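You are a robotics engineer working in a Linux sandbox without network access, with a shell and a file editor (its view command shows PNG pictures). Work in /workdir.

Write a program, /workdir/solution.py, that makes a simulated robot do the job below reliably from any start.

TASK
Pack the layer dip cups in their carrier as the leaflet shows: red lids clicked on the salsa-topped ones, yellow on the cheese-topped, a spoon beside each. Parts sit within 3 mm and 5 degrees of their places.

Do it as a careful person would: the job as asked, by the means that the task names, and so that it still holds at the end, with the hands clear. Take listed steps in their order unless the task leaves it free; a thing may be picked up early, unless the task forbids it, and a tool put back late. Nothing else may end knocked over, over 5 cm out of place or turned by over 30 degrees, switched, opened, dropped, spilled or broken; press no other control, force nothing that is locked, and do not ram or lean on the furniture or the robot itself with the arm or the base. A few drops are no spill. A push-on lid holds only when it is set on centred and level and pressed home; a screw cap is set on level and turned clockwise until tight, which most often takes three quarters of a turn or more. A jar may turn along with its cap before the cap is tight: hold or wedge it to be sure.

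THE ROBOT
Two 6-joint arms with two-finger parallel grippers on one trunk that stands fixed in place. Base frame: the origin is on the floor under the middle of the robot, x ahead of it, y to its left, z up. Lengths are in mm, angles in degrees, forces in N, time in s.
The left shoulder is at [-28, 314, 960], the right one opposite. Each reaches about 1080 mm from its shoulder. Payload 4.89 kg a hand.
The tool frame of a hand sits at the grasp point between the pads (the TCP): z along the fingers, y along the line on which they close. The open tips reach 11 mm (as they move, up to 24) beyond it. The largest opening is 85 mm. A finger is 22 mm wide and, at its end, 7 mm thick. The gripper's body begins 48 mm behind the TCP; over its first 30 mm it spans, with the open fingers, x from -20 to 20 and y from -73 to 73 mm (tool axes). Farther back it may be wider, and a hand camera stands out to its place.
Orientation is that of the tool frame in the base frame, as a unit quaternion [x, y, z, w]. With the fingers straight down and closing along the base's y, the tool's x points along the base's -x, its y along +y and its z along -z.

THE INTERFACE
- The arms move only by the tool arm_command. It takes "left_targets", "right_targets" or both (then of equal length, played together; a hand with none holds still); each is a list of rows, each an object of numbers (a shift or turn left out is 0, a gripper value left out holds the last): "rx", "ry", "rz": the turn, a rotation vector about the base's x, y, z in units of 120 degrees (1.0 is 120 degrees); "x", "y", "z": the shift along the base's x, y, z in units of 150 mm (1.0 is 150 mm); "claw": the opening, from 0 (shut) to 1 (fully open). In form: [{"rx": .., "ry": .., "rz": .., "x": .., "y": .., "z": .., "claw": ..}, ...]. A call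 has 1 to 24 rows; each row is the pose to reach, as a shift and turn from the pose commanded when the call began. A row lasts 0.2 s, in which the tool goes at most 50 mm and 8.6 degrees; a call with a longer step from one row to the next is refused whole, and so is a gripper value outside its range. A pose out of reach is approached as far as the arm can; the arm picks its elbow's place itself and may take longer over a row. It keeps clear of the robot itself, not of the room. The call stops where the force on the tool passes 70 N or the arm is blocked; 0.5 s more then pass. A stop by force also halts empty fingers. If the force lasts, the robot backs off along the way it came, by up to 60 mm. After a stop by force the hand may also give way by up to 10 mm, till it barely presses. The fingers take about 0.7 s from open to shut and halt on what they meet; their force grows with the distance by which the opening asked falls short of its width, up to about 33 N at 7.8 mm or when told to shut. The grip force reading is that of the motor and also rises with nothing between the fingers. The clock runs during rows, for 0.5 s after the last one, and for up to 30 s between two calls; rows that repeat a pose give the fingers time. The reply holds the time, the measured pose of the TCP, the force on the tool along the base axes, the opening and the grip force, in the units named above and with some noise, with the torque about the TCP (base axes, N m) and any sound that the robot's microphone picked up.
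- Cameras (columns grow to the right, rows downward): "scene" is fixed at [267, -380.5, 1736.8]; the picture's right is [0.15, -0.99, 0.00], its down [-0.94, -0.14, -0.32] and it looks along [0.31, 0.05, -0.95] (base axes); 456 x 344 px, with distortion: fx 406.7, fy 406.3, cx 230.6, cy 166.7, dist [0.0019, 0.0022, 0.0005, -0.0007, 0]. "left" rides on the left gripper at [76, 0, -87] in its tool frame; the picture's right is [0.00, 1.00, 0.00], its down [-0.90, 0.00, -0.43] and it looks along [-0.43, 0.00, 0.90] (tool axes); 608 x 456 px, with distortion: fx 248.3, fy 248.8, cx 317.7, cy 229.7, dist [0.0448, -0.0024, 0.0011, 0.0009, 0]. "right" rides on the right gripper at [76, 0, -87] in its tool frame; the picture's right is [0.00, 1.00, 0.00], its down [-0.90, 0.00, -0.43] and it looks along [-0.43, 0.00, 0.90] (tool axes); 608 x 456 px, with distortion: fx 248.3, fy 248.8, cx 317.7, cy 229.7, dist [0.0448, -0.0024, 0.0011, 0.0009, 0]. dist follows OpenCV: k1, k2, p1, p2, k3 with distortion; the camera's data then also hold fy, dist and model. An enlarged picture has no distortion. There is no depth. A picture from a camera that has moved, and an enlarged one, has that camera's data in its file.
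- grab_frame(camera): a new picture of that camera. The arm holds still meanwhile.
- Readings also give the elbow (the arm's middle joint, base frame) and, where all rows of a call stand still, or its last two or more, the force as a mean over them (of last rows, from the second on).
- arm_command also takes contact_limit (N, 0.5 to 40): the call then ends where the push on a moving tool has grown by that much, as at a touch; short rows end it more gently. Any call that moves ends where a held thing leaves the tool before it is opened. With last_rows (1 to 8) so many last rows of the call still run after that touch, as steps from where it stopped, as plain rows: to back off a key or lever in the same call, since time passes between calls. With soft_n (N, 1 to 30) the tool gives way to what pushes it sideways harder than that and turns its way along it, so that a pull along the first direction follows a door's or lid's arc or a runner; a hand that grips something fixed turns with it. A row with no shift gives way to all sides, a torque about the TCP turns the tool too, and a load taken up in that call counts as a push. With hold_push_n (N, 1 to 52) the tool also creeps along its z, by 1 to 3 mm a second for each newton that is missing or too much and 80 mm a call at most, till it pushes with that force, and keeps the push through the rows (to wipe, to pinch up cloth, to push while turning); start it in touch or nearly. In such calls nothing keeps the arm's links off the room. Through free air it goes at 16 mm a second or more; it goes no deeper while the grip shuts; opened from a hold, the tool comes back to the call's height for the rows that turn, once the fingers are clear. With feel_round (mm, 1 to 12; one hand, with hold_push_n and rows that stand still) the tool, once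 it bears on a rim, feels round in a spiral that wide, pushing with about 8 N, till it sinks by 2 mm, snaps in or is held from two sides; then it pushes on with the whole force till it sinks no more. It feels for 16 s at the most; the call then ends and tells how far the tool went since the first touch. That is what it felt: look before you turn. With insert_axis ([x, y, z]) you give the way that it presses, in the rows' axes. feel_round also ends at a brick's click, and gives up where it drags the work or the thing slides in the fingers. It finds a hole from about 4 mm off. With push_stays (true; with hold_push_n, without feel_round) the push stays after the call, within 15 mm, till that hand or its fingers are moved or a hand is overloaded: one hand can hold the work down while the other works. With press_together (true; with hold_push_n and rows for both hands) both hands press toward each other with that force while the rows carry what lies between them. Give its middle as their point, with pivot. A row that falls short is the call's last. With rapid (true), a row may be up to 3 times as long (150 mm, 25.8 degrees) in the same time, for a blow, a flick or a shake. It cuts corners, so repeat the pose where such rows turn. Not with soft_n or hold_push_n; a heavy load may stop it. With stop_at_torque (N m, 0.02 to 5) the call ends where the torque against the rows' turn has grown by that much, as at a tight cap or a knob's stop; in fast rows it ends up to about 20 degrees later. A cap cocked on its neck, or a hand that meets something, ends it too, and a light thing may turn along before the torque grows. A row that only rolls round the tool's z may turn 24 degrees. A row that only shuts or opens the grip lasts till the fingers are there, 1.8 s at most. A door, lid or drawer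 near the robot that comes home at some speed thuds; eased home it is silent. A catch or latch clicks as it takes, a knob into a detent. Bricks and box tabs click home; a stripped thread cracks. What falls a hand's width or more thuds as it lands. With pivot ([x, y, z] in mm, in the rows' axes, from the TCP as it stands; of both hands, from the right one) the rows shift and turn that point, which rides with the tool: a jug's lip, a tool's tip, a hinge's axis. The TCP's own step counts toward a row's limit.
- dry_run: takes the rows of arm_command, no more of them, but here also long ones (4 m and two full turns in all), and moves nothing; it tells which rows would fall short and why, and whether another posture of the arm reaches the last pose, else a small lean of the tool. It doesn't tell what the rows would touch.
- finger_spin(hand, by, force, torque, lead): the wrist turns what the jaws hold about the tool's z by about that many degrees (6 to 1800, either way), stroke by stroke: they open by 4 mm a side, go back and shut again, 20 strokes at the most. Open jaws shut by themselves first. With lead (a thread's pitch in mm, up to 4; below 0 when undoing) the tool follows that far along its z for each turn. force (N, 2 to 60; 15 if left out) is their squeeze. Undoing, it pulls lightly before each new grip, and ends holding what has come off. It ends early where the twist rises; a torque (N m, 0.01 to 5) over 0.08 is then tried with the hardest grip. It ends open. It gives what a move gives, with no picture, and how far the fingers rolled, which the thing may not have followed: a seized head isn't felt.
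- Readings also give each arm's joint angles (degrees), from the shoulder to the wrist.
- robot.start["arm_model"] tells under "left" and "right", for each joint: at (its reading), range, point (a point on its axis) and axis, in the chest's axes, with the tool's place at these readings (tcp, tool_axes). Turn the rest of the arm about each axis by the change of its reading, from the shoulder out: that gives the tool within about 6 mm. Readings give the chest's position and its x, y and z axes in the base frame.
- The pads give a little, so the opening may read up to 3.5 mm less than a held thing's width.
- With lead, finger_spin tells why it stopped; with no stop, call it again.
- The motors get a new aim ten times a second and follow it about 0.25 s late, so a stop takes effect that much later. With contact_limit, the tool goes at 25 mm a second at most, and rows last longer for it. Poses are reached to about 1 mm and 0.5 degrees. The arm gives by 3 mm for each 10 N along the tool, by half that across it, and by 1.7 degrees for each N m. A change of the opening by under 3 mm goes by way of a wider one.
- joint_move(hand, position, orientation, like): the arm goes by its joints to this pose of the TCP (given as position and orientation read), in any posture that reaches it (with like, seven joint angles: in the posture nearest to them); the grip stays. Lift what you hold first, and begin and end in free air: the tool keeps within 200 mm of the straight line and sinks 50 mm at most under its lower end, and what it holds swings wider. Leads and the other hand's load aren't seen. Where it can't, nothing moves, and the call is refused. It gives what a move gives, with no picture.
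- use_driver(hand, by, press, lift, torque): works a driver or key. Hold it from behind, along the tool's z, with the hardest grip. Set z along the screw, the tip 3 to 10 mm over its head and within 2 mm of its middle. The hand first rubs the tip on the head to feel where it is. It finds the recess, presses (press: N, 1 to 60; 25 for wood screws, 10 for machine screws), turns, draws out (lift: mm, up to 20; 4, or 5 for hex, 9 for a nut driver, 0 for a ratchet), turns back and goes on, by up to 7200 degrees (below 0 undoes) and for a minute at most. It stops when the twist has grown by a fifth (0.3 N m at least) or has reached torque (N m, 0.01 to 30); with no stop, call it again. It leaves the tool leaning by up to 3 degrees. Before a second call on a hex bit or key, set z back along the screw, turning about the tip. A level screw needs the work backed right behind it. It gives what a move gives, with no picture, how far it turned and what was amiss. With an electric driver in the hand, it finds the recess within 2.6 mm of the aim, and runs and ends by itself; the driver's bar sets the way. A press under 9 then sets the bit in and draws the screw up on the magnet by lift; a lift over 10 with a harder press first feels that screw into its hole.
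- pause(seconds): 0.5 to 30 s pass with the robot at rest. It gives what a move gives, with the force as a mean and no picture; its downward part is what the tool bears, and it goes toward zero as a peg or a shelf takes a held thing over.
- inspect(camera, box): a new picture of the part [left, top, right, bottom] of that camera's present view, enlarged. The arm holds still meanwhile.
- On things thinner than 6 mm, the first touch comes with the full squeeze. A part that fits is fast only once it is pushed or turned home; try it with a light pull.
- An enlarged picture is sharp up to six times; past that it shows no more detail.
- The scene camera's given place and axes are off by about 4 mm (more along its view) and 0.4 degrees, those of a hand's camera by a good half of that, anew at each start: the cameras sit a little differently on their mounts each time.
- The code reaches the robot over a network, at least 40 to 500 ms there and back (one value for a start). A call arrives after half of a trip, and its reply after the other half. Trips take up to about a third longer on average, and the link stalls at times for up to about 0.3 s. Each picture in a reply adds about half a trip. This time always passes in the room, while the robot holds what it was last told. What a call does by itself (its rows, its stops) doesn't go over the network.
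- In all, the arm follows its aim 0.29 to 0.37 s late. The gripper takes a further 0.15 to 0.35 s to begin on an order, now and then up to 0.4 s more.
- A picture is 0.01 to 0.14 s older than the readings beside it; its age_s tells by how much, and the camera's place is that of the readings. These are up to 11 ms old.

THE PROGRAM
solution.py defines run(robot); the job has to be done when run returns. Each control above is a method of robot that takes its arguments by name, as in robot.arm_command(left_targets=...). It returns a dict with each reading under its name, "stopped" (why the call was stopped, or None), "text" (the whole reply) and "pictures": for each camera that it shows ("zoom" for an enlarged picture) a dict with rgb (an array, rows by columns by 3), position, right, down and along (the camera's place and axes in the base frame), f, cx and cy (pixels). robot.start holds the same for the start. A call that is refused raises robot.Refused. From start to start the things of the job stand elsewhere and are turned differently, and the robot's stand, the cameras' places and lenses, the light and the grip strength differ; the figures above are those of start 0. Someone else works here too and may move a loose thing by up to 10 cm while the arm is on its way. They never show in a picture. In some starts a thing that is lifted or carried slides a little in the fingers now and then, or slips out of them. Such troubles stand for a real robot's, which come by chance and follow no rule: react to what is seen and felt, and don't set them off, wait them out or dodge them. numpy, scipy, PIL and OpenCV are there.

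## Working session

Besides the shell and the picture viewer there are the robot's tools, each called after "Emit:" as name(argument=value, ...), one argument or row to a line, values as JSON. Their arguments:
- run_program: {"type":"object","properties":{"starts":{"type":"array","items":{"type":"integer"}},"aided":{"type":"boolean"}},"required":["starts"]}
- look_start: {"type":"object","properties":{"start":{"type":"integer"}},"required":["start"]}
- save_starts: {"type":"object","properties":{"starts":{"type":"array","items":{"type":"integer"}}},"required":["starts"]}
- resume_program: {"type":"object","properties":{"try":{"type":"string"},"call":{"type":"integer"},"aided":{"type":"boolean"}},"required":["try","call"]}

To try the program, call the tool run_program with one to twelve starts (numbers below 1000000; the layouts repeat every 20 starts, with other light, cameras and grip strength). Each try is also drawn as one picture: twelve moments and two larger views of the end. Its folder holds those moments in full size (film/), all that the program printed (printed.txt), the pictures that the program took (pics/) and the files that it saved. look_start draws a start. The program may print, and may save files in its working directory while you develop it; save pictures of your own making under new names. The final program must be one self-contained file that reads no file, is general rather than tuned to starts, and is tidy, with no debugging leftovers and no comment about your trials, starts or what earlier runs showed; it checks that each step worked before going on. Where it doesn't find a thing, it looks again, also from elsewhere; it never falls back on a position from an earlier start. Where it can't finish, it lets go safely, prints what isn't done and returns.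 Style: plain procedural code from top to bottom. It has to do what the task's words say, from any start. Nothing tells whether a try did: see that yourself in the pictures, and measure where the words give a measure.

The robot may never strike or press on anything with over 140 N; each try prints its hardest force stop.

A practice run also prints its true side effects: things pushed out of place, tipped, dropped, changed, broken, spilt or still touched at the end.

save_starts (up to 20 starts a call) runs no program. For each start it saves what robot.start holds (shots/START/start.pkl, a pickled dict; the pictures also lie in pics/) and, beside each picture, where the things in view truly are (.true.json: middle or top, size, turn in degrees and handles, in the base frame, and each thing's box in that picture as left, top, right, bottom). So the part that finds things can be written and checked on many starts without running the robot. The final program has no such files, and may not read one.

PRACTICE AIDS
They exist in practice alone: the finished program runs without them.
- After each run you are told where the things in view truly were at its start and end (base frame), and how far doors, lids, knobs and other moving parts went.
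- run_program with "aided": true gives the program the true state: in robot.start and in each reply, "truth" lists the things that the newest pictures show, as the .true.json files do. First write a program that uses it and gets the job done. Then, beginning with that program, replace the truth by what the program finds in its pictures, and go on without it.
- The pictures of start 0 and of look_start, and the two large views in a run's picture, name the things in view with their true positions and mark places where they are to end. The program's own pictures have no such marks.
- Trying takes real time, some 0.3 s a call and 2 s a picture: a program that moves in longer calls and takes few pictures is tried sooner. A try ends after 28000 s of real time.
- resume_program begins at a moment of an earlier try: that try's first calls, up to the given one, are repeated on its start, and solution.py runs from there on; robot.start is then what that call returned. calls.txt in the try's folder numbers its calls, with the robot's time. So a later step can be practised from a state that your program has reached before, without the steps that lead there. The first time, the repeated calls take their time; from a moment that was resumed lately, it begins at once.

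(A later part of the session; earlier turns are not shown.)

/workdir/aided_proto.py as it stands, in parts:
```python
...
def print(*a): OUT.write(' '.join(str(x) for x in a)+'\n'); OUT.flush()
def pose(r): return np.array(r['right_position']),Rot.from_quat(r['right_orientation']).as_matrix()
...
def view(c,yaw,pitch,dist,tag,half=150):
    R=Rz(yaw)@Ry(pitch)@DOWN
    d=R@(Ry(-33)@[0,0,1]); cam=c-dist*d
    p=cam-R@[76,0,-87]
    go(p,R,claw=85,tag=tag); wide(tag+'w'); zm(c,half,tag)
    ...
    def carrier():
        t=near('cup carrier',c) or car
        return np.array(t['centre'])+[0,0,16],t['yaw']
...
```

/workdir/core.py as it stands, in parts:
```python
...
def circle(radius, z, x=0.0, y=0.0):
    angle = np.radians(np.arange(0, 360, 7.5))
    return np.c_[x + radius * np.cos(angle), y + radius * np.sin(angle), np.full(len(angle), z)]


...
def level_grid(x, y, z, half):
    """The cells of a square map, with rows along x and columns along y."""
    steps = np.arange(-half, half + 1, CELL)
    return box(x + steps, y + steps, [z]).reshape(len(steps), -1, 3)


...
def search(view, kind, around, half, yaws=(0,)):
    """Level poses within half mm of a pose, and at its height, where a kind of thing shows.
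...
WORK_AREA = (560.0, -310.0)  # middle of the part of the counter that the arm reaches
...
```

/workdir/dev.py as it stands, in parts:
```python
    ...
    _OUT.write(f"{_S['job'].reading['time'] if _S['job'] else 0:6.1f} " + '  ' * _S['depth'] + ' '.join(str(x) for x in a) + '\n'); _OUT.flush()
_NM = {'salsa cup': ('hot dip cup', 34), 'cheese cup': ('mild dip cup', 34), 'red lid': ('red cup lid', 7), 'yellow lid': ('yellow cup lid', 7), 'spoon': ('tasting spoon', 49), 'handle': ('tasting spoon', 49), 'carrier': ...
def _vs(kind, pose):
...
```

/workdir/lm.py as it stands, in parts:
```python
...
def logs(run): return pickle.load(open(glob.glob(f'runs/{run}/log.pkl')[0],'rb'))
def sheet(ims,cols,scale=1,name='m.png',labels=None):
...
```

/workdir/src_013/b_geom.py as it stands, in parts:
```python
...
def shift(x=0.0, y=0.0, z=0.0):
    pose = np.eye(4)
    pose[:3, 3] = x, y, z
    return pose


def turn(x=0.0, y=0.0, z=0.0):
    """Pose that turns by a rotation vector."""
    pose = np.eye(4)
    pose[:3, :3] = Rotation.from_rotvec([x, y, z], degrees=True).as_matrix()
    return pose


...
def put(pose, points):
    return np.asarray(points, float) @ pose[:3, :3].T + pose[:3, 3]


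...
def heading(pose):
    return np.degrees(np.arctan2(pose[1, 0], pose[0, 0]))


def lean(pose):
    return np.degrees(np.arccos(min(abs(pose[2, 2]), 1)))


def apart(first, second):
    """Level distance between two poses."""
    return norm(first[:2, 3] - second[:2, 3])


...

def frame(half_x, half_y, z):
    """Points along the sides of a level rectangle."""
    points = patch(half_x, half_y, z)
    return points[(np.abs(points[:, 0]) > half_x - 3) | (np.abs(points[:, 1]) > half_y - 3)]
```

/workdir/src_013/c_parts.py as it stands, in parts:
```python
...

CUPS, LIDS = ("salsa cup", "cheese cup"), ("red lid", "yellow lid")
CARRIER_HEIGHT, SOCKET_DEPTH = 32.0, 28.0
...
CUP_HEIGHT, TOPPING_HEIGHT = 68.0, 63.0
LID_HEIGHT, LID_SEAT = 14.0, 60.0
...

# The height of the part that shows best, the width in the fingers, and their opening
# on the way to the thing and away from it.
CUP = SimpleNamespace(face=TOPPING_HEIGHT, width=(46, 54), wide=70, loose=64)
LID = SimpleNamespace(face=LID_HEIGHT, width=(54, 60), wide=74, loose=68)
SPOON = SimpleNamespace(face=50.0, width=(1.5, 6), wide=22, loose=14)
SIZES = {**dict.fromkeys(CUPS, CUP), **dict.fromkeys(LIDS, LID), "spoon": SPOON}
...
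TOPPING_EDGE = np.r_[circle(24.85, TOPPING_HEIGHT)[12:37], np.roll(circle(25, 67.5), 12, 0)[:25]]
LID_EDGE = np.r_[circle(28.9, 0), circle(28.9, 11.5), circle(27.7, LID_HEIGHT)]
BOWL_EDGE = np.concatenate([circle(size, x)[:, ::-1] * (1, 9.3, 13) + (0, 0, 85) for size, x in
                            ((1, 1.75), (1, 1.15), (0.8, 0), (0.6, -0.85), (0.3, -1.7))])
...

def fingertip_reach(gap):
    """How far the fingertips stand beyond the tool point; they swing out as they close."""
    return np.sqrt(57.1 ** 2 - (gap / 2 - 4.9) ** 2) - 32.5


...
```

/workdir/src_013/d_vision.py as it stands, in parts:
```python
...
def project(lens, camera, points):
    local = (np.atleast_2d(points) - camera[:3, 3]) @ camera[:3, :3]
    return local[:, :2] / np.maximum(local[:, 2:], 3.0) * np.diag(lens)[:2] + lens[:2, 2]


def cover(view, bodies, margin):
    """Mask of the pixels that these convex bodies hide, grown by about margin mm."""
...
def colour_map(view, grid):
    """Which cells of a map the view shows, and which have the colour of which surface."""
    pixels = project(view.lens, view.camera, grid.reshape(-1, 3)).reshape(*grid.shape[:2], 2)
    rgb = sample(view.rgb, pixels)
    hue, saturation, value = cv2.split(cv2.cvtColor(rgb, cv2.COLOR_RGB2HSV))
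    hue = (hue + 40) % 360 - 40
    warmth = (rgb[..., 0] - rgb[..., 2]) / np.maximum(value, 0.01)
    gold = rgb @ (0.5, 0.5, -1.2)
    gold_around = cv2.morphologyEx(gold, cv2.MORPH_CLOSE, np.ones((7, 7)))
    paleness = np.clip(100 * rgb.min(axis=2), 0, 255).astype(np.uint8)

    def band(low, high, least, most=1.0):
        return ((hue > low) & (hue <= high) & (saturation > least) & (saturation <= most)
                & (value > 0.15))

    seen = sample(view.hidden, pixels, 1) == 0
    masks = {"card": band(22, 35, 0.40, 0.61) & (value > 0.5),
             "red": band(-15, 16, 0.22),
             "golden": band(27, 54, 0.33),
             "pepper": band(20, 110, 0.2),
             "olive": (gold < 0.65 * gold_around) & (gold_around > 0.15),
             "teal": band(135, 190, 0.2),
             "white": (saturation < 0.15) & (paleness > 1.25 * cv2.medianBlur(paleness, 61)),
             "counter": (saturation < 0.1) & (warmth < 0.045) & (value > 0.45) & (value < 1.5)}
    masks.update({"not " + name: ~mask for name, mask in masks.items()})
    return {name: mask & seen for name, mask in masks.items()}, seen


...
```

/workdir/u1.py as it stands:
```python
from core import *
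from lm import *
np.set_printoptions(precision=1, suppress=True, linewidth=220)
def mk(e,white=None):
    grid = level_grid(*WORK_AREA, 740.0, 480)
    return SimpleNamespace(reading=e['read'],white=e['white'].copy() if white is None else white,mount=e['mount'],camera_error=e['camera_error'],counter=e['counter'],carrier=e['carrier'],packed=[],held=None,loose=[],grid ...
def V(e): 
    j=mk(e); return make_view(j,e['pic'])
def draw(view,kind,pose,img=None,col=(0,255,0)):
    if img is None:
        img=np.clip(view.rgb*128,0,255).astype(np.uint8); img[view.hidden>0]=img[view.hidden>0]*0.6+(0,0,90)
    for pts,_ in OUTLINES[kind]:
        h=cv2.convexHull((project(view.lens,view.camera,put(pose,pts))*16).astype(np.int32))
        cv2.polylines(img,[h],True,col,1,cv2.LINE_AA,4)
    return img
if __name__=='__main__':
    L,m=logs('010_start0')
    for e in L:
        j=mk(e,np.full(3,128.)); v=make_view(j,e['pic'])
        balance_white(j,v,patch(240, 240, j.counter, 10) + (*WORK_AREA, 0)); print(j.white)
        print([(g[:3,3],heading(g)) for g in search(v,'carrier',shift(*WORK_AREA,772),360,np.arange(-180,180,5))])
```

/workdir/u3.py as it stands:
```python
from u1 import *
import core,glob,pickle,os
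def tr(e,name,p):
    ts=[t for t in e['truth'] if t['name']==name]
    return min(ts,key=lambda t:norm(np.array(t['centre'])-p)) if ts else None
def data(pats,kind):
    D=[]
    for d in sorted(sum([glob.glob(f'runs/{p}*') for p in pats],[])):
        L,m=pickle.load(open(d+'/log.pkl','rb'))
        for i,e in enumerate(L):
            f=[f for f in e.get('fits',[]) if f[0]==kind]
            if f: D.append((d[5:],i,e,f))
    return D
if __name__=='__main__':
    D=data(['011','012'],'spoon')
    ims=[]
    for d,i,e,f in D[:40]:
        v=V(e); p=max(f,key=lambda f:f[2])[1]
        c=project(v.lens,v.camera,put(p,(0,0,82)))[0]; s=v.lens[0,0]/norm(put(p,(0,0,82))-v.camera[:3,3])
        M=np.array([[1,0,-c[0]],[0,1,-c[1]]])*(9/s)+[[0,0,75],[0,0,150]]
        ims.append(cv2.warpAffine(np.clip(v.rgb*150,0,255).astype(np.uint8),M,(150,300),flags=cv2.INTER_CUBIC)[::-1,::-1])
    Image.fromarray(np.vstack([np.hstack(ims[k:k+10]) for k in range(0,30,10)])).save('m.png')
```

View /workdir/m.png

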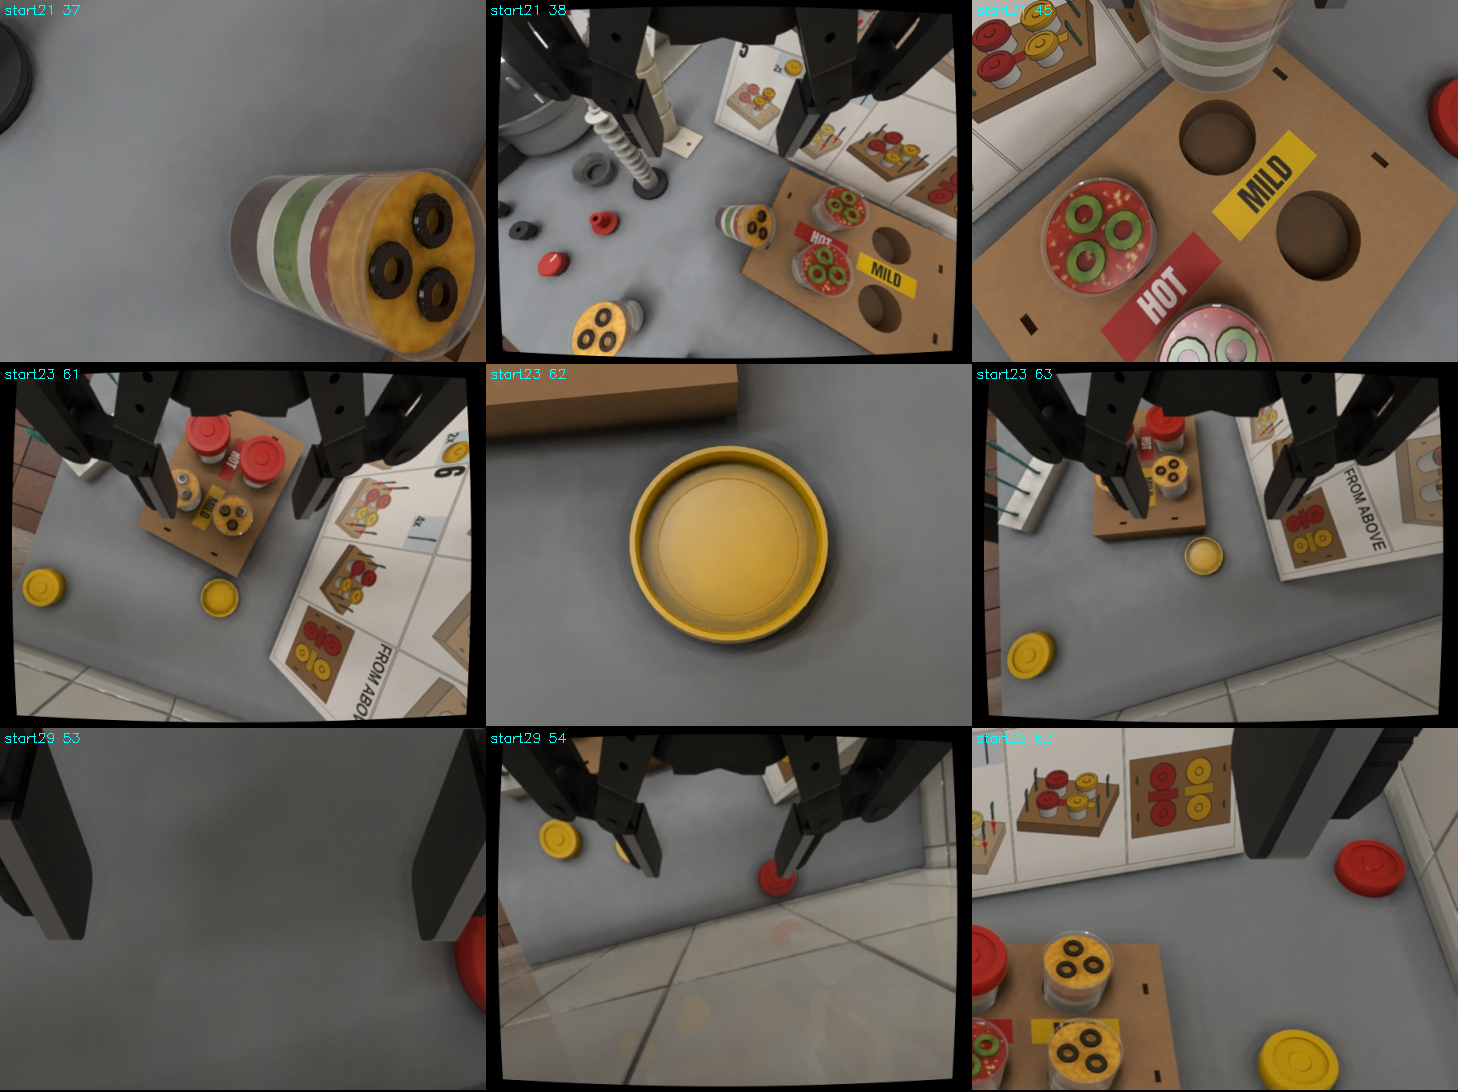

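```bash
cd /workdir && awk '$1>=660 && $1<=760' runs/014_start30/out.txt | cut -c1-170; echo; awk '$1>=560 && $1<=600' runs/013_start7/out.txt | cut -c1-170;  awk '$1>=140 && $1<=175' runs/014_start31/out.txt | cut -c1-170
```

```text
 662.0     lower 0.37
 662.0   -> True
 666.4   check_packed spoon <[ 97.  39. -28.] h0 l0.0>
 666.4     fit spoon <[ 646.  -326.7  744.2] h-81 l0.9> share 0.56 err [ 0.1 -1.4  0.1] truetilt 3 dyaw -0 pic100
 666.4     fit carrier <[ 592.6 -235.   772.1] h-81 l0.0> share 0.91 err [-0.4 -1.   0.1] truetilt 0 dyaw -0 pic100
 666.4   -> <[ 98.8  38.8 -28. ] h-0 l0.9>
 666.4 -> <[ 98.8  38.8 -28. ] h-0 l0.9>
 666.4 pack spoon <[ 97. -39. -28.] h0 l0.0>
 666.4   fetch_spoon
 666.4     choose <[ 383.  -221.3  864.1] h8 l0.0>
 671.8     fit rack <[ 382.8 -221.3  764.1] h-82 l0.0> share 0.98 err [-0.2 -0.3  0.1] truetilt 0 dyaw -0 pic101
 671.8     spoons_in [57.0]
 671.8     choose <[ 390.5 -277.8  832.1] h8 l0.0>
 674.1     fit spoon <[ 390.4 -277.5  744.1] h-82 l3.1> share 0.68 err [-0.1 -0.1  0. ] truetilt 3 dyaw -0 pic102
 674.1     fit spoon <[ 390.4 -276.9  744.1] h98 l4.1> share 0.32 err [-0.3 -0.4  0. ] truetilt 3 dyaw 180 pic102
 674.1     close_in rack <[ 390.5 -277.8  832.1] h8 l0.0> 22
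 679.2       fit rack <[ 382.8 -221.2  764.1] h-82 l0.0> share 0.99 err [-0.2 -0.2  0.1] truetilt 0 dyaw -0 pic103
 681.0       settle miss [-0.2 -0.1 -0.1]
 685.4       fit rack <[ 382.4 -221.3  764.1] h-82 l0.0> share 0.98 err [-0.6 -0.3  0.1] truetilt 0 dyaw -0 pic104
 687.2       settle miss [ 0.  -0.4  0.2]
 690.0       fit rack <[ 382.5 -221.5  764.1] h-82 l0.0> share 0.99 err [-0.5 -0.5  0.1] truetilt 0 dyaw -0 pic105
 691.9       settle miss [-0.1 -0.6  0. ]
 691.9     -> True
 691.9     take spoon <[ 390.2 -278.   744.1] h-82 l0.0>
 695.6       NOTE not holding, gap 0.1 at [391.0, -276.4, 877.2]
 697.2     -> False gap 22.1
 697.2   -> False
 697.2   fetch_spoon
 697.2     choose <[ 382.5 -221.5  864.1] h8 l0.0>
 700.6     fit rack <[ 382.7 -221.2  764.1] h-82 l0.0> share 0.96 err [-0.3 -0.2  0.1] truetilt 0 dyaw -0 pic106
 700.6     spoons_in [57.0]
 700.6     choose <[ 390.4 -277.6  832.1] h8 l0.0>
 704.3     fit spoon <[ 389.7 -277.3  744.1] h-82 l4.9> share 0.57 err [-0.1 -0.4 -0.1] truetilt 6 dyaw -0 pic107
 704.3     fit spoon <[ 390.  -277.3  744.1] h98 l4.1> share 0.38 err [ 2.  -0.7 -0. ] truetilt 6 dyaw 180 pic107
 704.3     close_in rack <[ 390.4 -277.6  832.1] h8 l0.0> 22
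 709.1       fit rack <[ 382.7 -221.   764.1] h-82 l0.0> share 0.99 err [-0.3 -0.   0.1] truetilt 0 dyaw -0 pic108
 710.9       settle miss [ 0.6 -0.8  0. ]
 715.2       fit rack <[ 382.8 -221.4  764.1] h-82 l0.0> share 0.98 err [-0.2 -0.4  0.1] truetilt 0 dyaw -0 pic109
 717.2       settle miss [-0.7 -0.1 -0.1]
 720.1       fit rack <[ 382.7 -221.3  764.1] h-82 l0.0> share 0.99 err [-0.3 -0.3  0.1] truetilt 0 dyaw -0 pic110
 723.4       settle miss [ 0.  -0.5  0.9]
 723.4     -> True
 723.4     take spoon <[ 390.3 -277.8  744.1] h-82 l0.0>
 726.9     -> True gap 3.4
 726.9   -> True
 726.9   seat_spoon <[ 97. -39. -28.] h0 l0.0>
 726.9     choose <[ 569.  -336.8  831.2] h9 l0.0>
 731.7     fit carrier <[ 592.1 -234.5  772.1] h-81 l0.0> share 0.89 err [-0.9 -0.5  0.1] truetilt 0 dyaw -0 pic111
 736.1     held [-1.2  0.1 87. ] [ 0.  -0.1 90. ] gap 3.4 err [ 4.7  1.  -0.2] truetilt 5 dyaw -0 pic112
 741.2     settle miss [-0.1 -0.1  0.1]
 741.2     held [-1.3  0.1 86.9] [-0.  -0.2 89.9] gap 3.9 err [4.7 0.7 0.2] truetilt 6 dyaw 0 pic113
 741.2     fit carrier <[ 592.8 -234.4  772.1] h-81 l0.0> share 1.00 err [-0.2 -0.4  0.1] truetilt 0 dyaw 0 pic113
 744.6     settle miss [-0.2  0.2 -0. ]
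 744.6     NOTE stopped in row 16 (right hand): the force on the tool changed by as much as was asked; the commanded pose now lies on the row's line, as far along as the 
 748.6     lower 9.42
 748.6   -> True
 752.5   check_packed spoon <[ 97. -39. -28.] h0 l0.0>
 752.5     fit spoon <[ 569.6 -338.4  743.9] h-81 l1.1> share 0.52 err [ 0.1 -2.1 -0.1] truetilt 3 dyaw 0 pic114
 752.5     fit carrier <[ 591.6 -234.7  772.1] h-81 l0.0> share 0.79 err [-0.4 -0.7  0.1] truetilt 0 dyaw -0 pic114
 752.5   -> <[ 99.  -37.8 -28.2] h0 l1.1>
 752.5 -> <[ 99.  -37.8 -28.2] h0 l1.1>
 757.4 CHECK ok worst 2.3 tilt 3 []
 757.4 cpu 26.083361395 pics 115

 563.4     fit rack <[ 437.1 -333.3  764.3] h-81 l0.0> share 0.96 err [0.1 0.7 0.3] truetilt 0 dyaw -0 pic88
 563.4     spoons_in [57.0]
 563.4     choose <[ 445.7 -389.6  832.3] h9 l0.0>
 564.9     fit spoon <[ 445.6 -389.2  744.3] h-81 l2.9> share 0.77 err [0.2 0.4 0.2] truetilt 3 dyaw -0 pic89
 564.9     fit spoon <[ 445.5 -388.6  744.3] h99 l3.7> share 0.52 err [-0.2  0.3  0.2] truetilt 3 dyaw 180 pic89
 564.9     close_in rack <[ 445.7 -389.6  832.3] h9 l0.0> 22
 567.8       fit rack <[ 437.2 -333.   764.3] h-81 l0.0> share 0.99 err [0.2 1.  0.3] truetilt 0 dyaw -0 pic90
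 569.1       settle miss [-0.4 -0.9  0.3]
 575.8       fit rack <[ 437.1 -333.1  764.3] h-81 l0.0> share 0.99 err [0.1 0.9 0.3] truetilt 0 dyaw -0 pic91
 578.2       settle miss [ 0.4  0.1 -0.5]
 578.2     -> True
 578.2     take spoon <[ 445.7 -389.4  744.3] h-81 l0.0>
 581.3       NOTE not holding, gap 0.0 at [444.3, -389.2, 876.6]
 582.8     -> False gap 21.8
 582.8   -> False
 582.8   fetch_spoon
 582.8     choose <[ 437.1 -333.1  864.3] h9 l0.0>
 585.6     fit rack <[ 437.2 -332.4  764.3] h-81 l0.0> share 0.97 err [0.2 0.6 0.3] truetilt 0 dyaw -0 pic92
 585.6     spoons_in [57.0]
 585.6     choose <[ 445.9 -388.7  832.3] h9 l0.0>
 587.2     fit spoon <[ 445.7 -388.2  744.3] h-81 l2.2> share 0.56 err [-0.4  0.8  0.2] truetilt 2 dyaw -0 pic93
 587.2     fit spoon <[ 445.8 -388.3  744.3] h99 l2.0> share 0.40 err [-0.6  0.3  0.2] truetilt 2 dyaw 180 pic93
 587.2     close_in rack <[ 445.9 -388.7  832.3] h9 l0.0> 22
 589.8       fit rack <[ 437.4 -332.4  764.3] h-81 l0.0> share 0.99 err [0.4 0.6 0.3] truetilt 0 dyaw -0 pic94
 591.1       settle miss [ 0.   1.  -0.8]
 597.8       fit rack <[ 437.  -332.4  764.3] h-81 l0.0> share 1.00 err [0.  0.6 0.3] truetilt 0 dyaw -0 pic95
 599.0       settle miss [0.1 0.  0.1]
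 599.0     -> True
 599.0     take spoon <[ 445.6 -388.8  744.3] h-81 l0.0>
 141.4     fit carrier <[ 684.9 -256.   771.8] h-90 l0.0> share 0.98 err [-0.1  0.  -0.2] truetilt 0 dyaw -0 pic37
 146.3     fit cheese cup <[ 724.3 -295.   796.1] h45 l0.4> share 0.87 err [ 0.1 -0.1  0.1] truetilt 0 pic38
 146.3     held [-0.5 -0.4 60.1] [-0.  -0.3  0. ] gap 50.5 err [-0.  -0.2  0. ] truetilt 0 pic38
 149.3     settle miss [-0.2 -0.3 -0.1]
 149.3     NOTE stopped in row 17 (right hand): the force on the tool changed by as much as was asked; the commanded pose now lies on the row's line, as far along as the 
 153.3     lower 5.24
 153.3   -> False
 154.8   seat_cup <[ 40.  39. -28.] h0 l0.0>
 154.8     choose <[ 723.4 -295.8  803.9] h45 l0.3>
 157.9     fit carrier <[ 685.2 -256.6  771.8] h-90 l0.0> share 0.98 err [ 0.2 -0.6 -0.2] truetilt 0 dyaw -0 pic39
 162.8     fit cheese cup <[ 727.2 -300.3  793.1] h45 l3.3> share 0.88 err [ 0.1 -0.7 -0.9] truetilt 3 pic40
 162.8     held [-0.1 -4.1 64.5] [ 3.1  0.1 -0. ] gap 49.8 err [ 0.6 -0.7 -1.1] truetilt 3 pic40
 164.7     settle miss [ 0.5 -0.1 -0.8]
 164.7     NOTE stopped in row 20 (right hand): the force on the tool changed by as much as was asked; the commanded pose now lies on the row's line, as far along as the 
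 169.3     lower -0.39
 169.3   -> True
 172.7   check_packed cheese cup <[ 40.  39. -28.] h0 l0.0>
 172.7     fit cheese cup <[ 723.9 -296.9  743.3] h-90 l0.4> share 0.94 err [-0.3 -0.1 -0.7] truetilt 0 pic41
 172.7     fit carrier <[ 685.1 -257.   771.8] h-90 l0.0> share 0.99 err [ 0.1 -1.  -0.2] truetilt 0 dyaw -0 pic41
 172.7   -> <[ 40.   38.9 -28.5] h0 l0.4>
 172.7 -> <[ 40.   38.9 -28.5] h0 l0.4>
 172.7 pack cheese cup <[ 40. -39. -28.] h0 l0.0>
 172.7   fetch_round cheese cup
 172.7     choose <[572.6 -68.9 798.8] h30 l0.0>
 172.7     close_in cheese cup <[572.6 -68.9 798.8] h30 l0.0> 70
```

```bash
cd /workdir && python - <<'EOF'
from u3 import *
import re,glob
# shares of lid fits
S=[]
for d in sorted(glob.glob('runs/01[34]_*')):
    for l in open(d+'/out.txt'):
        m=re.search(r'( +)fit (red|yellow) lid .* share (\S+) err \[(.*?)\] truetilt (\S+)',l)
        if m and max(abs(float(x)) for x in m[4].split())<3.5 and ' 740.' in l or m and ' 739.' in l[:70]: S.append((m[2],float(m[3]),float(m[5]),max(abs(float(x)) for x in m[4].split())))
for c in ('red','yellow'):
    a=np.array([s[1] for s in S if s[0]==c and s[2]<5 and s[3]<3.5]); print(c,len(a),np.percentile(a,[0,1,2,5,10,50]).round(2).tolist())
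print([s for s in S if s[2]>5])
ims=[];lab=[]
for d in sorted(glob.glob('runs/014_*')):
    L,m=logs(d[5:]); im=np.dstack([m*200]*3).astype(np.uint8)
    g=level_grid(*WORK_AREA,740,480)
    for t in L[12]['truth']+L[15]['truth']+L[18]['truth']:
        c=np.round((np.array(t['centre'][:2])-g[0,0,:2])/3).astype(int)
        if 'lid' in t['name'] or 'cup' in t['name'] or 'spoon' in t['name']: cv2.circle(im,(int(c[1]),int(c[0])),8 if 'spoon' not in t['name'] else 4,(255,0,0),1)
    ims.append(im)
W=np.vstack([np.hstack([i[::-1,::-1] for i in ims[k:k+4]]) for k in (0,4,8)])
Image.fromarray(W).save('m.png')
EOF
```

```text
red 273 [0.31, 0.71, 0.77, 0.81, 0.9, 0.98]
yellow 250 [0.1, 0.62, 0.84, 0.89, 0.92, 0.97]
[('yellow', 0.58, 180.0, 1.7), ('yellow', 0.46, 180.0, 1.3), ('yellow', 0.42, 180.0, 1.6), ('yellow', 0.55, 180.0, 1.8), ('yellow', 0.54, 180.0, 1.8), ('yellow', 0.51, 180.0, 1.2), ('yellow', 0.18, 180.0, 2.3), ('yellow', 0.54, 180.0, 2.0), ('yellow', 0.54, 180.0, 1.9), ('yellow', 0.46, 180.0, 1.2), ('yellow', 0.44, 180.0, 1.8), ('yellow', 0.56, 180.0, 1.7), ('yellow', 0.56, 180.0, 1.6), ('yellow', 0.47, 180.0, 1.3), ('yellow', 0.23, 180.0, 2.9), ('yellow', 0.54, 180.0, 2.1), ('yellow', 0.54, 180.0, 2.0), ('yellow', 0.48, 180.0, 1.2), ('yellow', 0.47, 180.0, 1.9), ('yellow', 0.54, 180.0, 2.0), ('yellow', 0.55, 180.0, 2.0), ('yellow', 0.5, 180.0, 1.4), ('yellow', 0.44, 180.0, 1.8), ('yellow', 0.57, 180.0, 2.3), ('yellow', 0.54, 180.0, 2.4), ('yellow', 0.51, 180.0, 1.3), ('yellow', 0.18, 180.0, 3.3)]
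```

View /workdir/m.png

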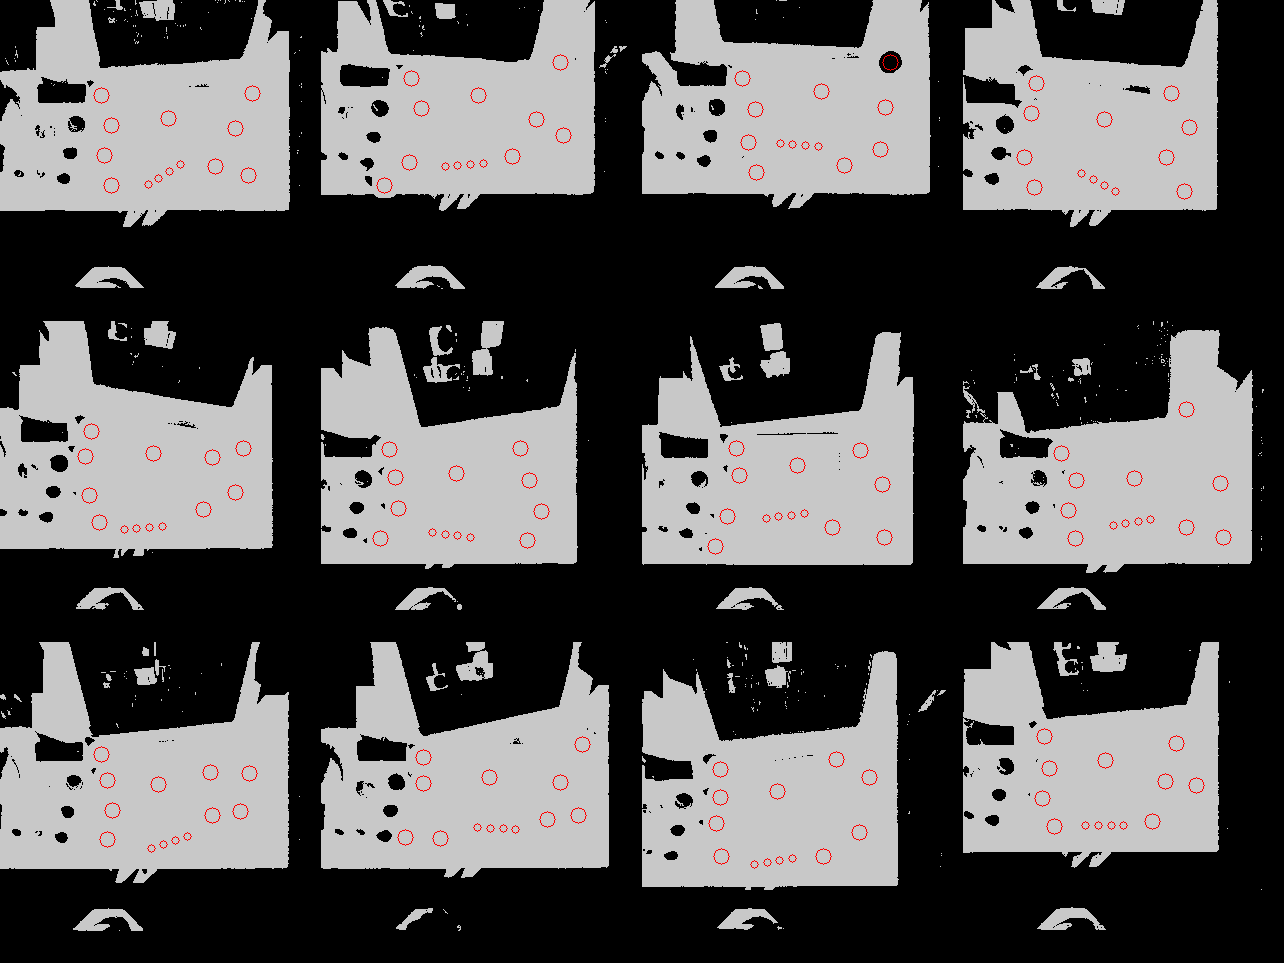

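```bash
cd /workdir && cat > ed.py <<'EOF'
def sub(path, old, new):
    path = 'src/' + path if not path.endswith('dev.py') else path
    s = open(path).read()
    assert s.count(old) == 1, (path, s.count(old), old)
    open(path, 'w').write(s.replace(old, new))
EOF
python - <<'EOF'
from ed import sub
sub('b_geom.py', '''    return np.degrees(np.arctan2(pose[1, 0], pose[0, 0]))
''', '''    """The turn about the vertical, told by the y axis, so that a tilt about it does not count."""
    return np.degrees(np.arctan2(-pose[0, 1], pose[1, 1]))
''')
sub('b_geom.py', '''def apart(first, second):''', '''def tipping(pose):
    """The angle from upright, up to 180 degrees."""
    return lean(pose) if pose[2, 2] > 0 else 180 - lean(pose)


def apart(first, second):''')
sub('b_geom.py', '''def frame(half_x''', '''def sweep(start, end):
    """Points on the surface that a line of (radius, z) sweeps about the z axis, and normals
    as long as the area that each point stands for."""
    radius, z = np.linspace(start, end, 120).T
    outward = np.c_[np.cos(2.4 * np.arange(120)), np.sin(2.4 * np.arange(120))]
    normals = np.c_[outward * (end[1] - start[1]), np.full(120, start[0] - end[0])]
    return np.c_[outward * radius[:, None], z], normals * radius[:, None]


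def frame(half_x''')
sub('c_parts.py', '''# The height of the part that shows best, the width in the fingers, and their opening
# on the way to the thing and away from it.
CUP = SimpleNamespace(face=TOPPING_HEIGHT, width=(46, 54), wide=70, loose=64)
LID = SimpleNamespace(face=LID_HEIGHT, width=(54, 60), wide=74, loose=68)
''', '''CUP_EDGE = np.r_[circle(20.2, 0), circle(25.9, CUP_HEIGHT)]
LID_EDGE = np.r_[circle(28.9, 0), circle(28.9, 11.5), circle(27.7, LID_HEIGHT)]

# face: the height of the part that shows best. width: the gap of the fingers that hold it.
# wide, loose: their opening on the way to it and away from it. hold, depth: the height of
# the grip, and how far the fingertips go past it. rests: the tippings at which it lies still.
CUP = SimpleNamespace(face=TOPPING_HEIGHT, width=(46, 54), wide=70, loose=64, edge=CUP_EDGE,
                      middle=CUP_HEIGHT / 2, hold=CUP_HEIGHT - 9, depth=20, rests=(0, 85.2, 180))
LID = SimpleNamespace(face=LID_HEIGHT, width=(54, 60), wide=74, loose=68, edge=LID_EDGE,
                      middle=LID_HEIGHT / 2, hold=LID_HEIGHT / 2, depth=8, rests=(0, 90, 180))
''')
sub('c_parts.py', '''LID_EDGE = np.r_[circle(28.9, 0), circle(28.9, 11.5), circle(27.7, LID_HEIGHT)]
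BOWL''', '''BOWL''')
sub('c_parts.py', '''

def fingertip_reach''', '''
# A skin tells a cup or a lid however it lies: the surfaces that have a clear colour.
GUACAMOLE, UNDER_TOPPING, TOPPING_SIDE, TOPPING_RING = (sweep(*line) for line in (
    ((22.3, 28), (23.2, 39.3)), ((23.7, 45.7), (24.3, 53.3)),
    ((24.3, 53.3), (25.1, TOPPING_HEIGHT)), ((25.1, TOPPING_HEIGHT), (20, TOPPING_HEIGHT))))
LID_FACES = [sweep(*line) for line in (((0, 0), (28.9, 0)), ((28.9, 0), (28.7, LID_HEIGHT)),
                                       ((28.7, LID_HEIGHT), (0, LID_HEIGHT)))]
SKINS = {"salsa cup": [(GUACAMOLE, "green"), (UNDER_TOPPING, "golden"),
                       (TOPPING_SIDE, "red"), (TOPPING_RING, "red")],
         "cheese cup": [(GUACAMOLE, "green"), (UNDER_TOPPING, "red"),
                        (TOPPING_SIDE, "golden"), (TOPPING_RING, "yellow")],
         "red lid": [(face, "red") for face in LID_FACES],
         "yellow lid": [(face, "yellow") for face in LID_FACES]}


def fingertip_reach''')
sub('d_vision.py', '''             "pepper": band(20, 110, 0.2),
''', '''             "yellow": band(35, 56, 0.4),
             "green": band(60, 125, 0.16),
             "pepper": band(20, 110, 0.2),
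''')
s=open('src/d_vision.py').read().rstrip('\n')
s+='''


def agreement(view, kind, middles, turns):
    """For each pose and each part of a skin, how large it looks and how much has its colour."""
    matrices = turns.as_matrix().transpose(0, 2, 1).astype(np.float32)
    areas, agreeing = [], []
    for (points, normals), colour in SKINS[kind]:
        placed = (points - (0, 0, SIZES[kind].middle)) @ matrices + middles[:, None]
        rays = view.camera[:3, 3] - placed
        area = np.maximum(np.sum(normals @ matrices * rays, axis=2), 0) / norm(rays, axis=2) ** 3
        masks, seen = colour_map(view, placed)
        areas.append(np.sum(area * seen, axis=1))
        agreeing.append(np.sum(area * masks[colour], axis=1))
    return np.array(areas).T, np.array(agreeing).T


def match_skin(view, kind, middles, turns, floor):
    """Vary the best of these poses over a floor again and again, till a skin matches the view.

    Returns the middle, the axis, and each part's area and the area that has its colour.
    """
    chance = np.random.default_rng(0)
    edge = SIZES[kind].edge - (0, 0, SIZES[kind].middle)
    for spread in np.r_[np.geomspace(4, 0.3, 15), 0]:
        lowest = (turns.as_matrix()[:, 2] @ edge.T).min(axis=1)
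        middles[:, 2] = np.clip(middles[:, 2], floor - lowest, floor - lowest + 85)
        areas, agreeing = agreement(view, kind, middles, turns)
        best = np.argsort((areas - 2 * agreeing).sum(axis=1))[np.arange(300) % min(20, len(areas))]
        steps = chance.normal(0, spread, (300, 7)) * (np.arange(300) >= 20)[:, None]
        sight = middles[best] - view.camera[:3, 3]
        middles = middles[best] + steps[:, :3] + sight * steps[:, 3:4] / 100
        turns = Rotation.from_rotvec(3 * steps[:, 4:], degrees=True) * turns[best]
    return middles[0], turns[0].apply([0, 0, 1]), areas[best[0]], agreeing[best[0]]


'''
open('src/d_vision.py','w').write(s)
EOF
sh build.sh; cat > v1.py <<'EOF'
from u3 import *
import time
def seeds(job,view,kind):
    mids=[]
    for h in ((25,) if kind in CUPS else (10,45,85)):
        g=job.grid+(0,0,h); mids.append(g[colour_map(view,g)[0][SKINS[kind][0][1]]&job.clear])
    mids=np.concatenate(mids)
    if not len(mids): return None,None
    ch=np.random.default_rng(0)
    return ch.choice(mids,3000),Rotation.random(3000,random_state=0)
NM={'salsa cup':'hot dip cup','cheese cup':'mild dip cup','red lid':'red cup lid','yellow lid':'yellow cup lid'}
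def go(run,ids,kind,ims,lab):
    L,m=logs(run)
    for i in ids:
        e=L[i]; j=mk(e); j.clear=m; v=V(e)
        hid=[]
        for t in e['truth']:
            k=[a for a,b in NM.items() if b==t['name']]
            if k and t['tilt']<10 and not (kind in LIDS and k[0] in CUPS):
                p=shift(*t['centre'])@shift(z=-SIZES[k[0]].middle); hid.append(put(p,SIZES[k[0]].edge))
        v.hidden|=cover(v,hid,2)
        t0=time.time(); mi,tu=seeds(j,v,kind)
        if mi is None: print(run,i,'no seeds'); continue
        mid,ax,ar,ag=match_skin(v,kind,mi,tu,j.counter)
        T=[t for t in e['truth'] if t['name']==NM[kind] and t['tilt']>10]
        print(run,i,kind,mid,f'tip {np.degrees(np.arccos(ax[2])):.0f} az {np.degrees(np.arctan2(ax[1],ax[0])):.0f}',(ag/ar.clip(1e-9)*100).round(),(ar/ar.sum()*100).round(),f'{ag.sum()/ar.sum():.2f}',[(mid-t['centre'],t['tilt']) for t in T],f'{time.time()-t0:.1f}s')
        img=np.clip(v.rgb*128,0,255).astype(np.uint8); img[v.hidden>0]=img[v.hidden>0]*0.8+(0,0,50)
        P=shift(*mid)@turn(z=np.degrees(np.arctan2(ax[1],ax[0])))@turn(y=np.degrees(np.arccos(ax[2])))@shift(z=-SIZES[kind].middle)
        cv2.polylines(img,[cv2.convexHull((project(v.lens,v.camera,put(P,SIZES[kind].edge))*16).astype(np.int32))],True,(0,255,0),1,cv2.LINE_AA,4)
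        ims.append(img); lab.append(f'{run} {i}')
if __name__=='__main__':
    ims=[];lab=[]
    go('013_start3',[50,51,61,71,81],'cheese cup',ims,lab)
    go('012_start15',[30,37,42,44,51],'salsa cup',ims,lab)
    go('014_start21',[37,38,49,52],'cheese cup',ims,lab)
    go('014_start23',[61,62,63,45],'yellow lid',ims,lab)
    sheet(ims,5,.5,labels=lab)
EOF
python v1.py
```

```text
013_start3 50 no seeds
013_start3 51 cheese cup [789.5 -24.3 767.2] tip 84 az 75 [90. 75. 84.  0.] [37. 27. 35.  0.] 0.84 [(array([-3.5, -4.3,  4.2]), 85)] 1.1s
013_start3 61 no seeds
013_start3 71 cheese cup [792.2 -21.7 765.7] tip 82 az 76 [93. 89. 93.  0.] [38. 27. 35.  0.] 0.92 [(array([-0.8, -1.7,  2.7]), 85)] 0.7s
013_start3 81 cheese cup [793.  -23.  765.5] tip 83 az 74 [89. 79. 89.  0.] [39. 27. 35.  0.] 0.86 [(array([-0. , -3. ,  2.5]), 85)] 0.7s
012_start15 30 salsa cup [489.9 -45.  766.4] tip 88 az 156 [94. 91. 93. 70.] [34. 25. 33.  8.] 0.91 [(array([ 0.9, -1. ,  3.4]), 85)] 0.9s
012_start15 37 salsa cup [491.3 -53.3 785.2] tip 86 az 156 [92. 89. 91.  0.] [38. 27. 35.  0.] 0.91 [(array([ 2.3, -9.3, 22.2]), 85)] 0.8s
012_start15 42 salsa cup [488.3 -44.4 769.6] tip 85 az 156 [94. 93. 92. 65.] [34. 25. 33.  9.] 0.91 [(array([-0.7, -0.4,  6.6]), 85)] 0.9s
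012_start15 44 salsa cup [488.2 -44.2 769.7] tip 84 az 156 [95. 93. 92. 66.] [34. 25. 33.  9.] 0.91 [(array([-0.8, -0.2,  6.7]), 85)] 0.8s
012_start15 51 salsa cup [490.9 -45.4 769. ] tip 82 az 158 [93. 91. 88.  0.] [38. 27. 35.  0.] 0.91 [(array([ 1.9, -1.4,  6. ]), 85)] 0.9s
014_start21 37 cheese cup [ 722.6 -158.3  780.5] tip 52 az -86 [74. 56. 93. 63.] [24. 20. 28. 28.] 0.72 [(array([0.6, 3.7, 2.5]), 42)] 1.0s
014_start21 38 cheese cup [ 723.2 -159.1  779.2] tip 52 az -87 [72. 38. 94. 59.] [24. 19. 27. 29.] 0.68 [(array([1.2, 2.9, 1.2]), 42)] 0.7s
014_start21 49 no seeds
014_start21 52 no seeds
014_start23 61 yellow lid [ 734.8 -414.5  762.9] tip 35 az 127 [  0.  96. 100.] [ 0.  9. 91.] 1.00 [(array([-0.2,  3.5, 15.9]), 180)] 0.7s
014_start23 62 yellow lid [ 735.6 -418.2  753.4] tip 9 az -154 [  0.  71. 100.] [ 0.  1. 99.] 1.00 [(array([ 0.6, -0.2,  6.4]), 180)] 0.7s
014_start23 63 yellow lid [ 735.4 -420.5  762. ] tip 22 az 160 [  0.  88. 100.] [ 0. 10. 90.] 0.99 [(array([ 0.4, -2.5, 15. ]), 180)] 0.6s
014_start23 45 yellow lid [ 661.  -298.5  796.5] tip 51 az -7 [ 0. 76. 78.] [ 0. 65. 35.] 0.77 [] 0.6s
```

View /workdir/m.png

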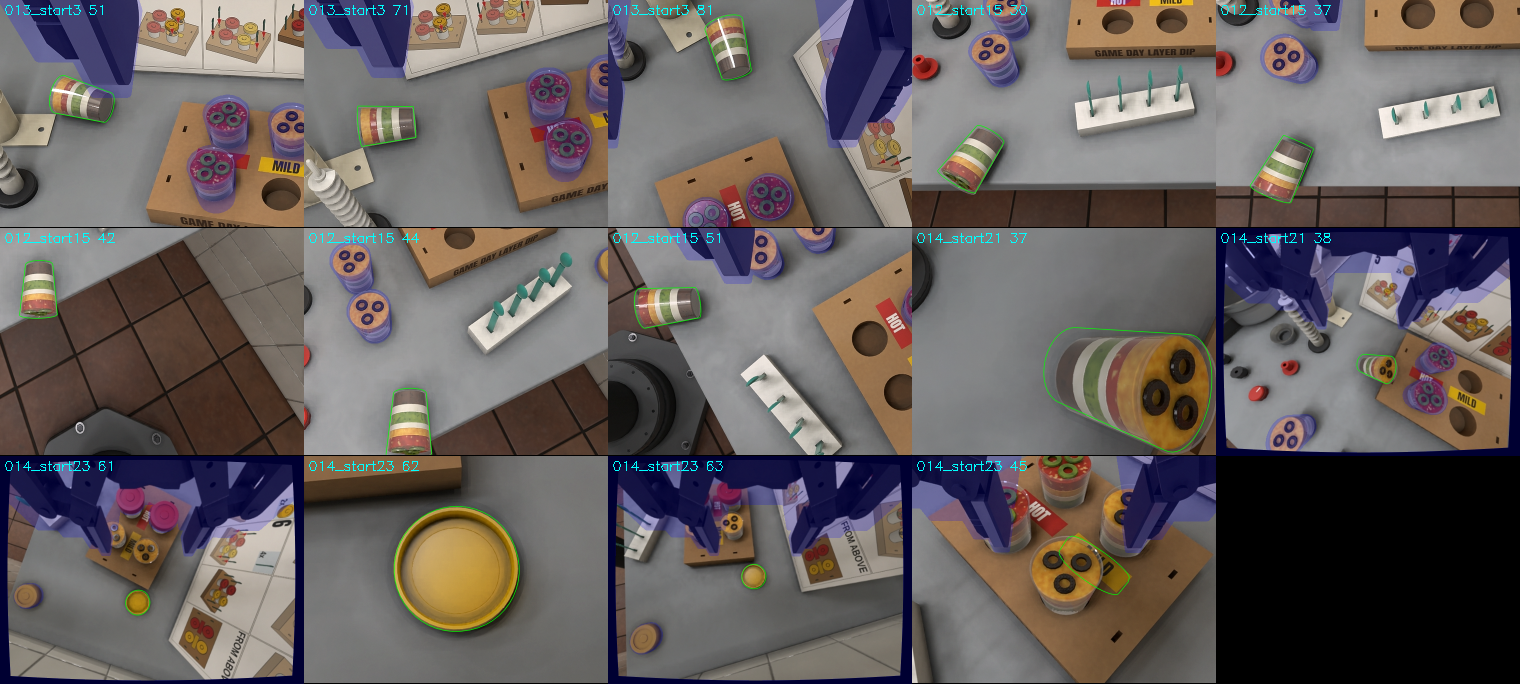

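```bash
cd /workdir && python - <<'EOF'
from ed import sub
s=open('src/c_parts.py').read()
a=s.index('GUACAMOLE, UNDER'); b=s.index('\n\ndef fingertip_reach')
s=s[:a]+'''CUP_BANDS = [sweep((22.3, 28), (23.2, 39.3)), sweep((23.7, 45.7), (24.3, 53.3)),
             sweep((24.3, 53.3), (25.1, 63)), sweep((25.1, 63), (0, 63))]
LID_FACES = [sweep((0, 0), (28.9, 0)), sweep((28.9, 0), (28.7, 14)), sweep((28.7, 14), (0, 14))]
SKINS = {"salsa cup": list(zip(CUP_BANDS, ("green", "golden", "red", "red"))),
         "cheese cup": list(zip(CUP_BANDS, ("green", "red", "golden", "yellow"))),
         "red lid": [(face, "red") for face in LID_FACES],
         "yellow lid": [(face, "yellow") for face in LID_FACES]}
'''+s[b:]
open('src/c_parts.py','w').write(s)
sub('d_vision.py','"yellow": band(35, 56, 0.4),','"yellow": band(35, 56, 0.4) | band(27, 56, 0.65),')
sub('b_geom.py','''    radius, z = np.linspace(start, end, 120).T
    outward = np.c_[np.cos(2.4 * np.arange(120)), np.sin(2.4 * np.arange(120))]
    normals = np.c_[outward * (end[1] - start[1]), np.full(120, start[0] - end[0])]
''','''    count = 233
    radius, z = np.linspace(start, end, count).T
    outward = np.c_[np.cos(2.4 * np.arange(count)), np.sin(2.4 * np.arange(count))]
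    normals = np.c_[outward * (end[1] - start[1]), np.full(count, start[0] - end[0])]
''')
sub('d_vision.py','''def match_skin(view, kind, middles, turns, floor):
    """Vary the best of these poses over a floor again and again, till a skin matches the view.

''','''def match_skin(job, view, kind, middles, turns):
    """Vary the best of these poses again and again, till a thing's skin matches the view.

    The thing rests on the counter, unless it is over the carrier.
''')
sub('d_vision.py','''        lowest = (turns.as_matrix()[:, 2] @ edge.T).min(axis=1)
        middles[:, 2] = np.clip(middles[:, 2], floor - lowest, floor - lowest + 85)
''','''        resting = job.counter - (turns.as_matrix()[:, 2] @ edge.T).min(axis=1)
        raised = np.all(np.abs(put(inv(job.carrier), middles)[:, :2]) < (112, 84), axis=1)
        middles[:, 2] = np.clip(middles[:, 2], resting, resting + 85 * raised)
''')
EOF
sh build.sh; sed -i 's/match_skin(v,kind,mi,tu,j.counter)/match_skin(j,v,kind,mi,tu)/; s/\[37,38,49,52\]/[37,38,50,51,54]/' v1.py; python v1.py
```

```text
013_start3 50 no seeds
013_start3 51 cheese cup [791.2 -23.5 765.5] tip 82 az 74 [90. 74. 83.  0.] [37. 27. 36.  0.] 0.83 [(array([-1.8, -3.5,  2.5]), 85)] 2.1s
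013_start3 61 no seeds
013_start3 71 cheese cup [792.8 -21.7 764.7] tip 83 az 77 [94. 81. 95.  0.] [38. 27. 35.  0.] 0.91 [(array([-0.2, -1.7,  1.7]), 85)] 2.2s
013_start3 81 cheese cup [792.3 -22.3 764.8] tip 83 az 75 [87. 78. 89.  0.] [39. 27. 35.  0.] 0.85 [(array([-0.7, -2.3,  1.8]), 85)] 2.3s
012_start15 30 salsa cup [490.8 -46.9 766.9] tip 91 az 153 [92. 90. 88. 56.] [33. 24. 32. 11.] 0.86 [(array([ 1.8, -2.9,  3.9]), 85)] 2.2s
012_start15 37 salsa cup [489.6 -44.7 763.6] tip 84 az 158 [96. 94. 89.  0.] [38. 27. 35.  0.] 0.93 [(array([ 0.6, -0.7,  0.6]), 85)] 2.2s
012_start15 42 salsa cup [491.2 -46.2 768.3] tip 94 az 156 [92. 88. 88. 74.] [36. 26. 34.  4.] 0.89 [(array([ 2.2, -2.2,  5.3]), 85)] 2.0s
012_start15 44 salsa cup [491.6 -46.  768.4] tip 94 az 157 [89. 87. 90. 79.] [36. 26. 34.  4.] 0.89 [(array([ 2.6, -2. ,  5.4]), 85)] 2.1s
012_start15 51 salsa cup [489.3 -43.2 765.6] tip 81 az 158 [91. 86. 87.  0.] [38. 27. 35.  0.] 0.89 [(array([0.3, 0.8, 2.6]), 85)] 2.3s
014_start21 37 cheese cup [ 720.2 -161.2  779. ] tip 45 az -80 [83. 67. 93. 66.] [14. 11. 16. 59.] 0.73 [(array([-1.8,  0.8,  1. ]), 42)] 2.1s
014_start21 38 cheese cup [ 722.8 -161.3  778.7] tip 47 az -90 [76. 42. 93. 77.] [14. 11. 16. 59.] 0.76 [(array([0.8, 0.7, 0.7]), 42)] 2.0s
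014_start21 50 no seeds
014_start21 51 no seeds
014_start21 54 cheese cup [ 723.4 -161.   779.3] tip 43 az -87 [91. 79. 89. 86.] [33. 19. 21. 27.] 0.87 [(array([1.4, 1. , 1.3]), 42)] 2.1s
014_start23 61 yellow lid [ 735.2 -414.4  761.9] tip 32 az 120 [ 0. 96. 99.] [ 0.  7. 93.] 0.99 [(array([ 0.2,  3.6, 14.9]), 180)] 1.5s
014_start23 62 yellow lid [ 736.1 -418.6  756.1] tip 162 az -144 [99. 90.  0.] [90. 10.  0.] 0.98 [(array([ 1.1, -0.6,  9.1]), 180)] 1.6s
014_start23 63 yellow lid [ 736.3 -420.1  757.9] tip 22 az -82 [  0.  89. 100.] [ 0.  4. 96.] 1.00 [(array([ 1.3, -2.1, 10.9]), 180)] 1.7s
014_start23 45 yellow lid [ 640.2 -293.2  809.6] tip 97 az 41 [75. 76.  0.] [69. 31.  0.] 0.75 [] 1.6s
```

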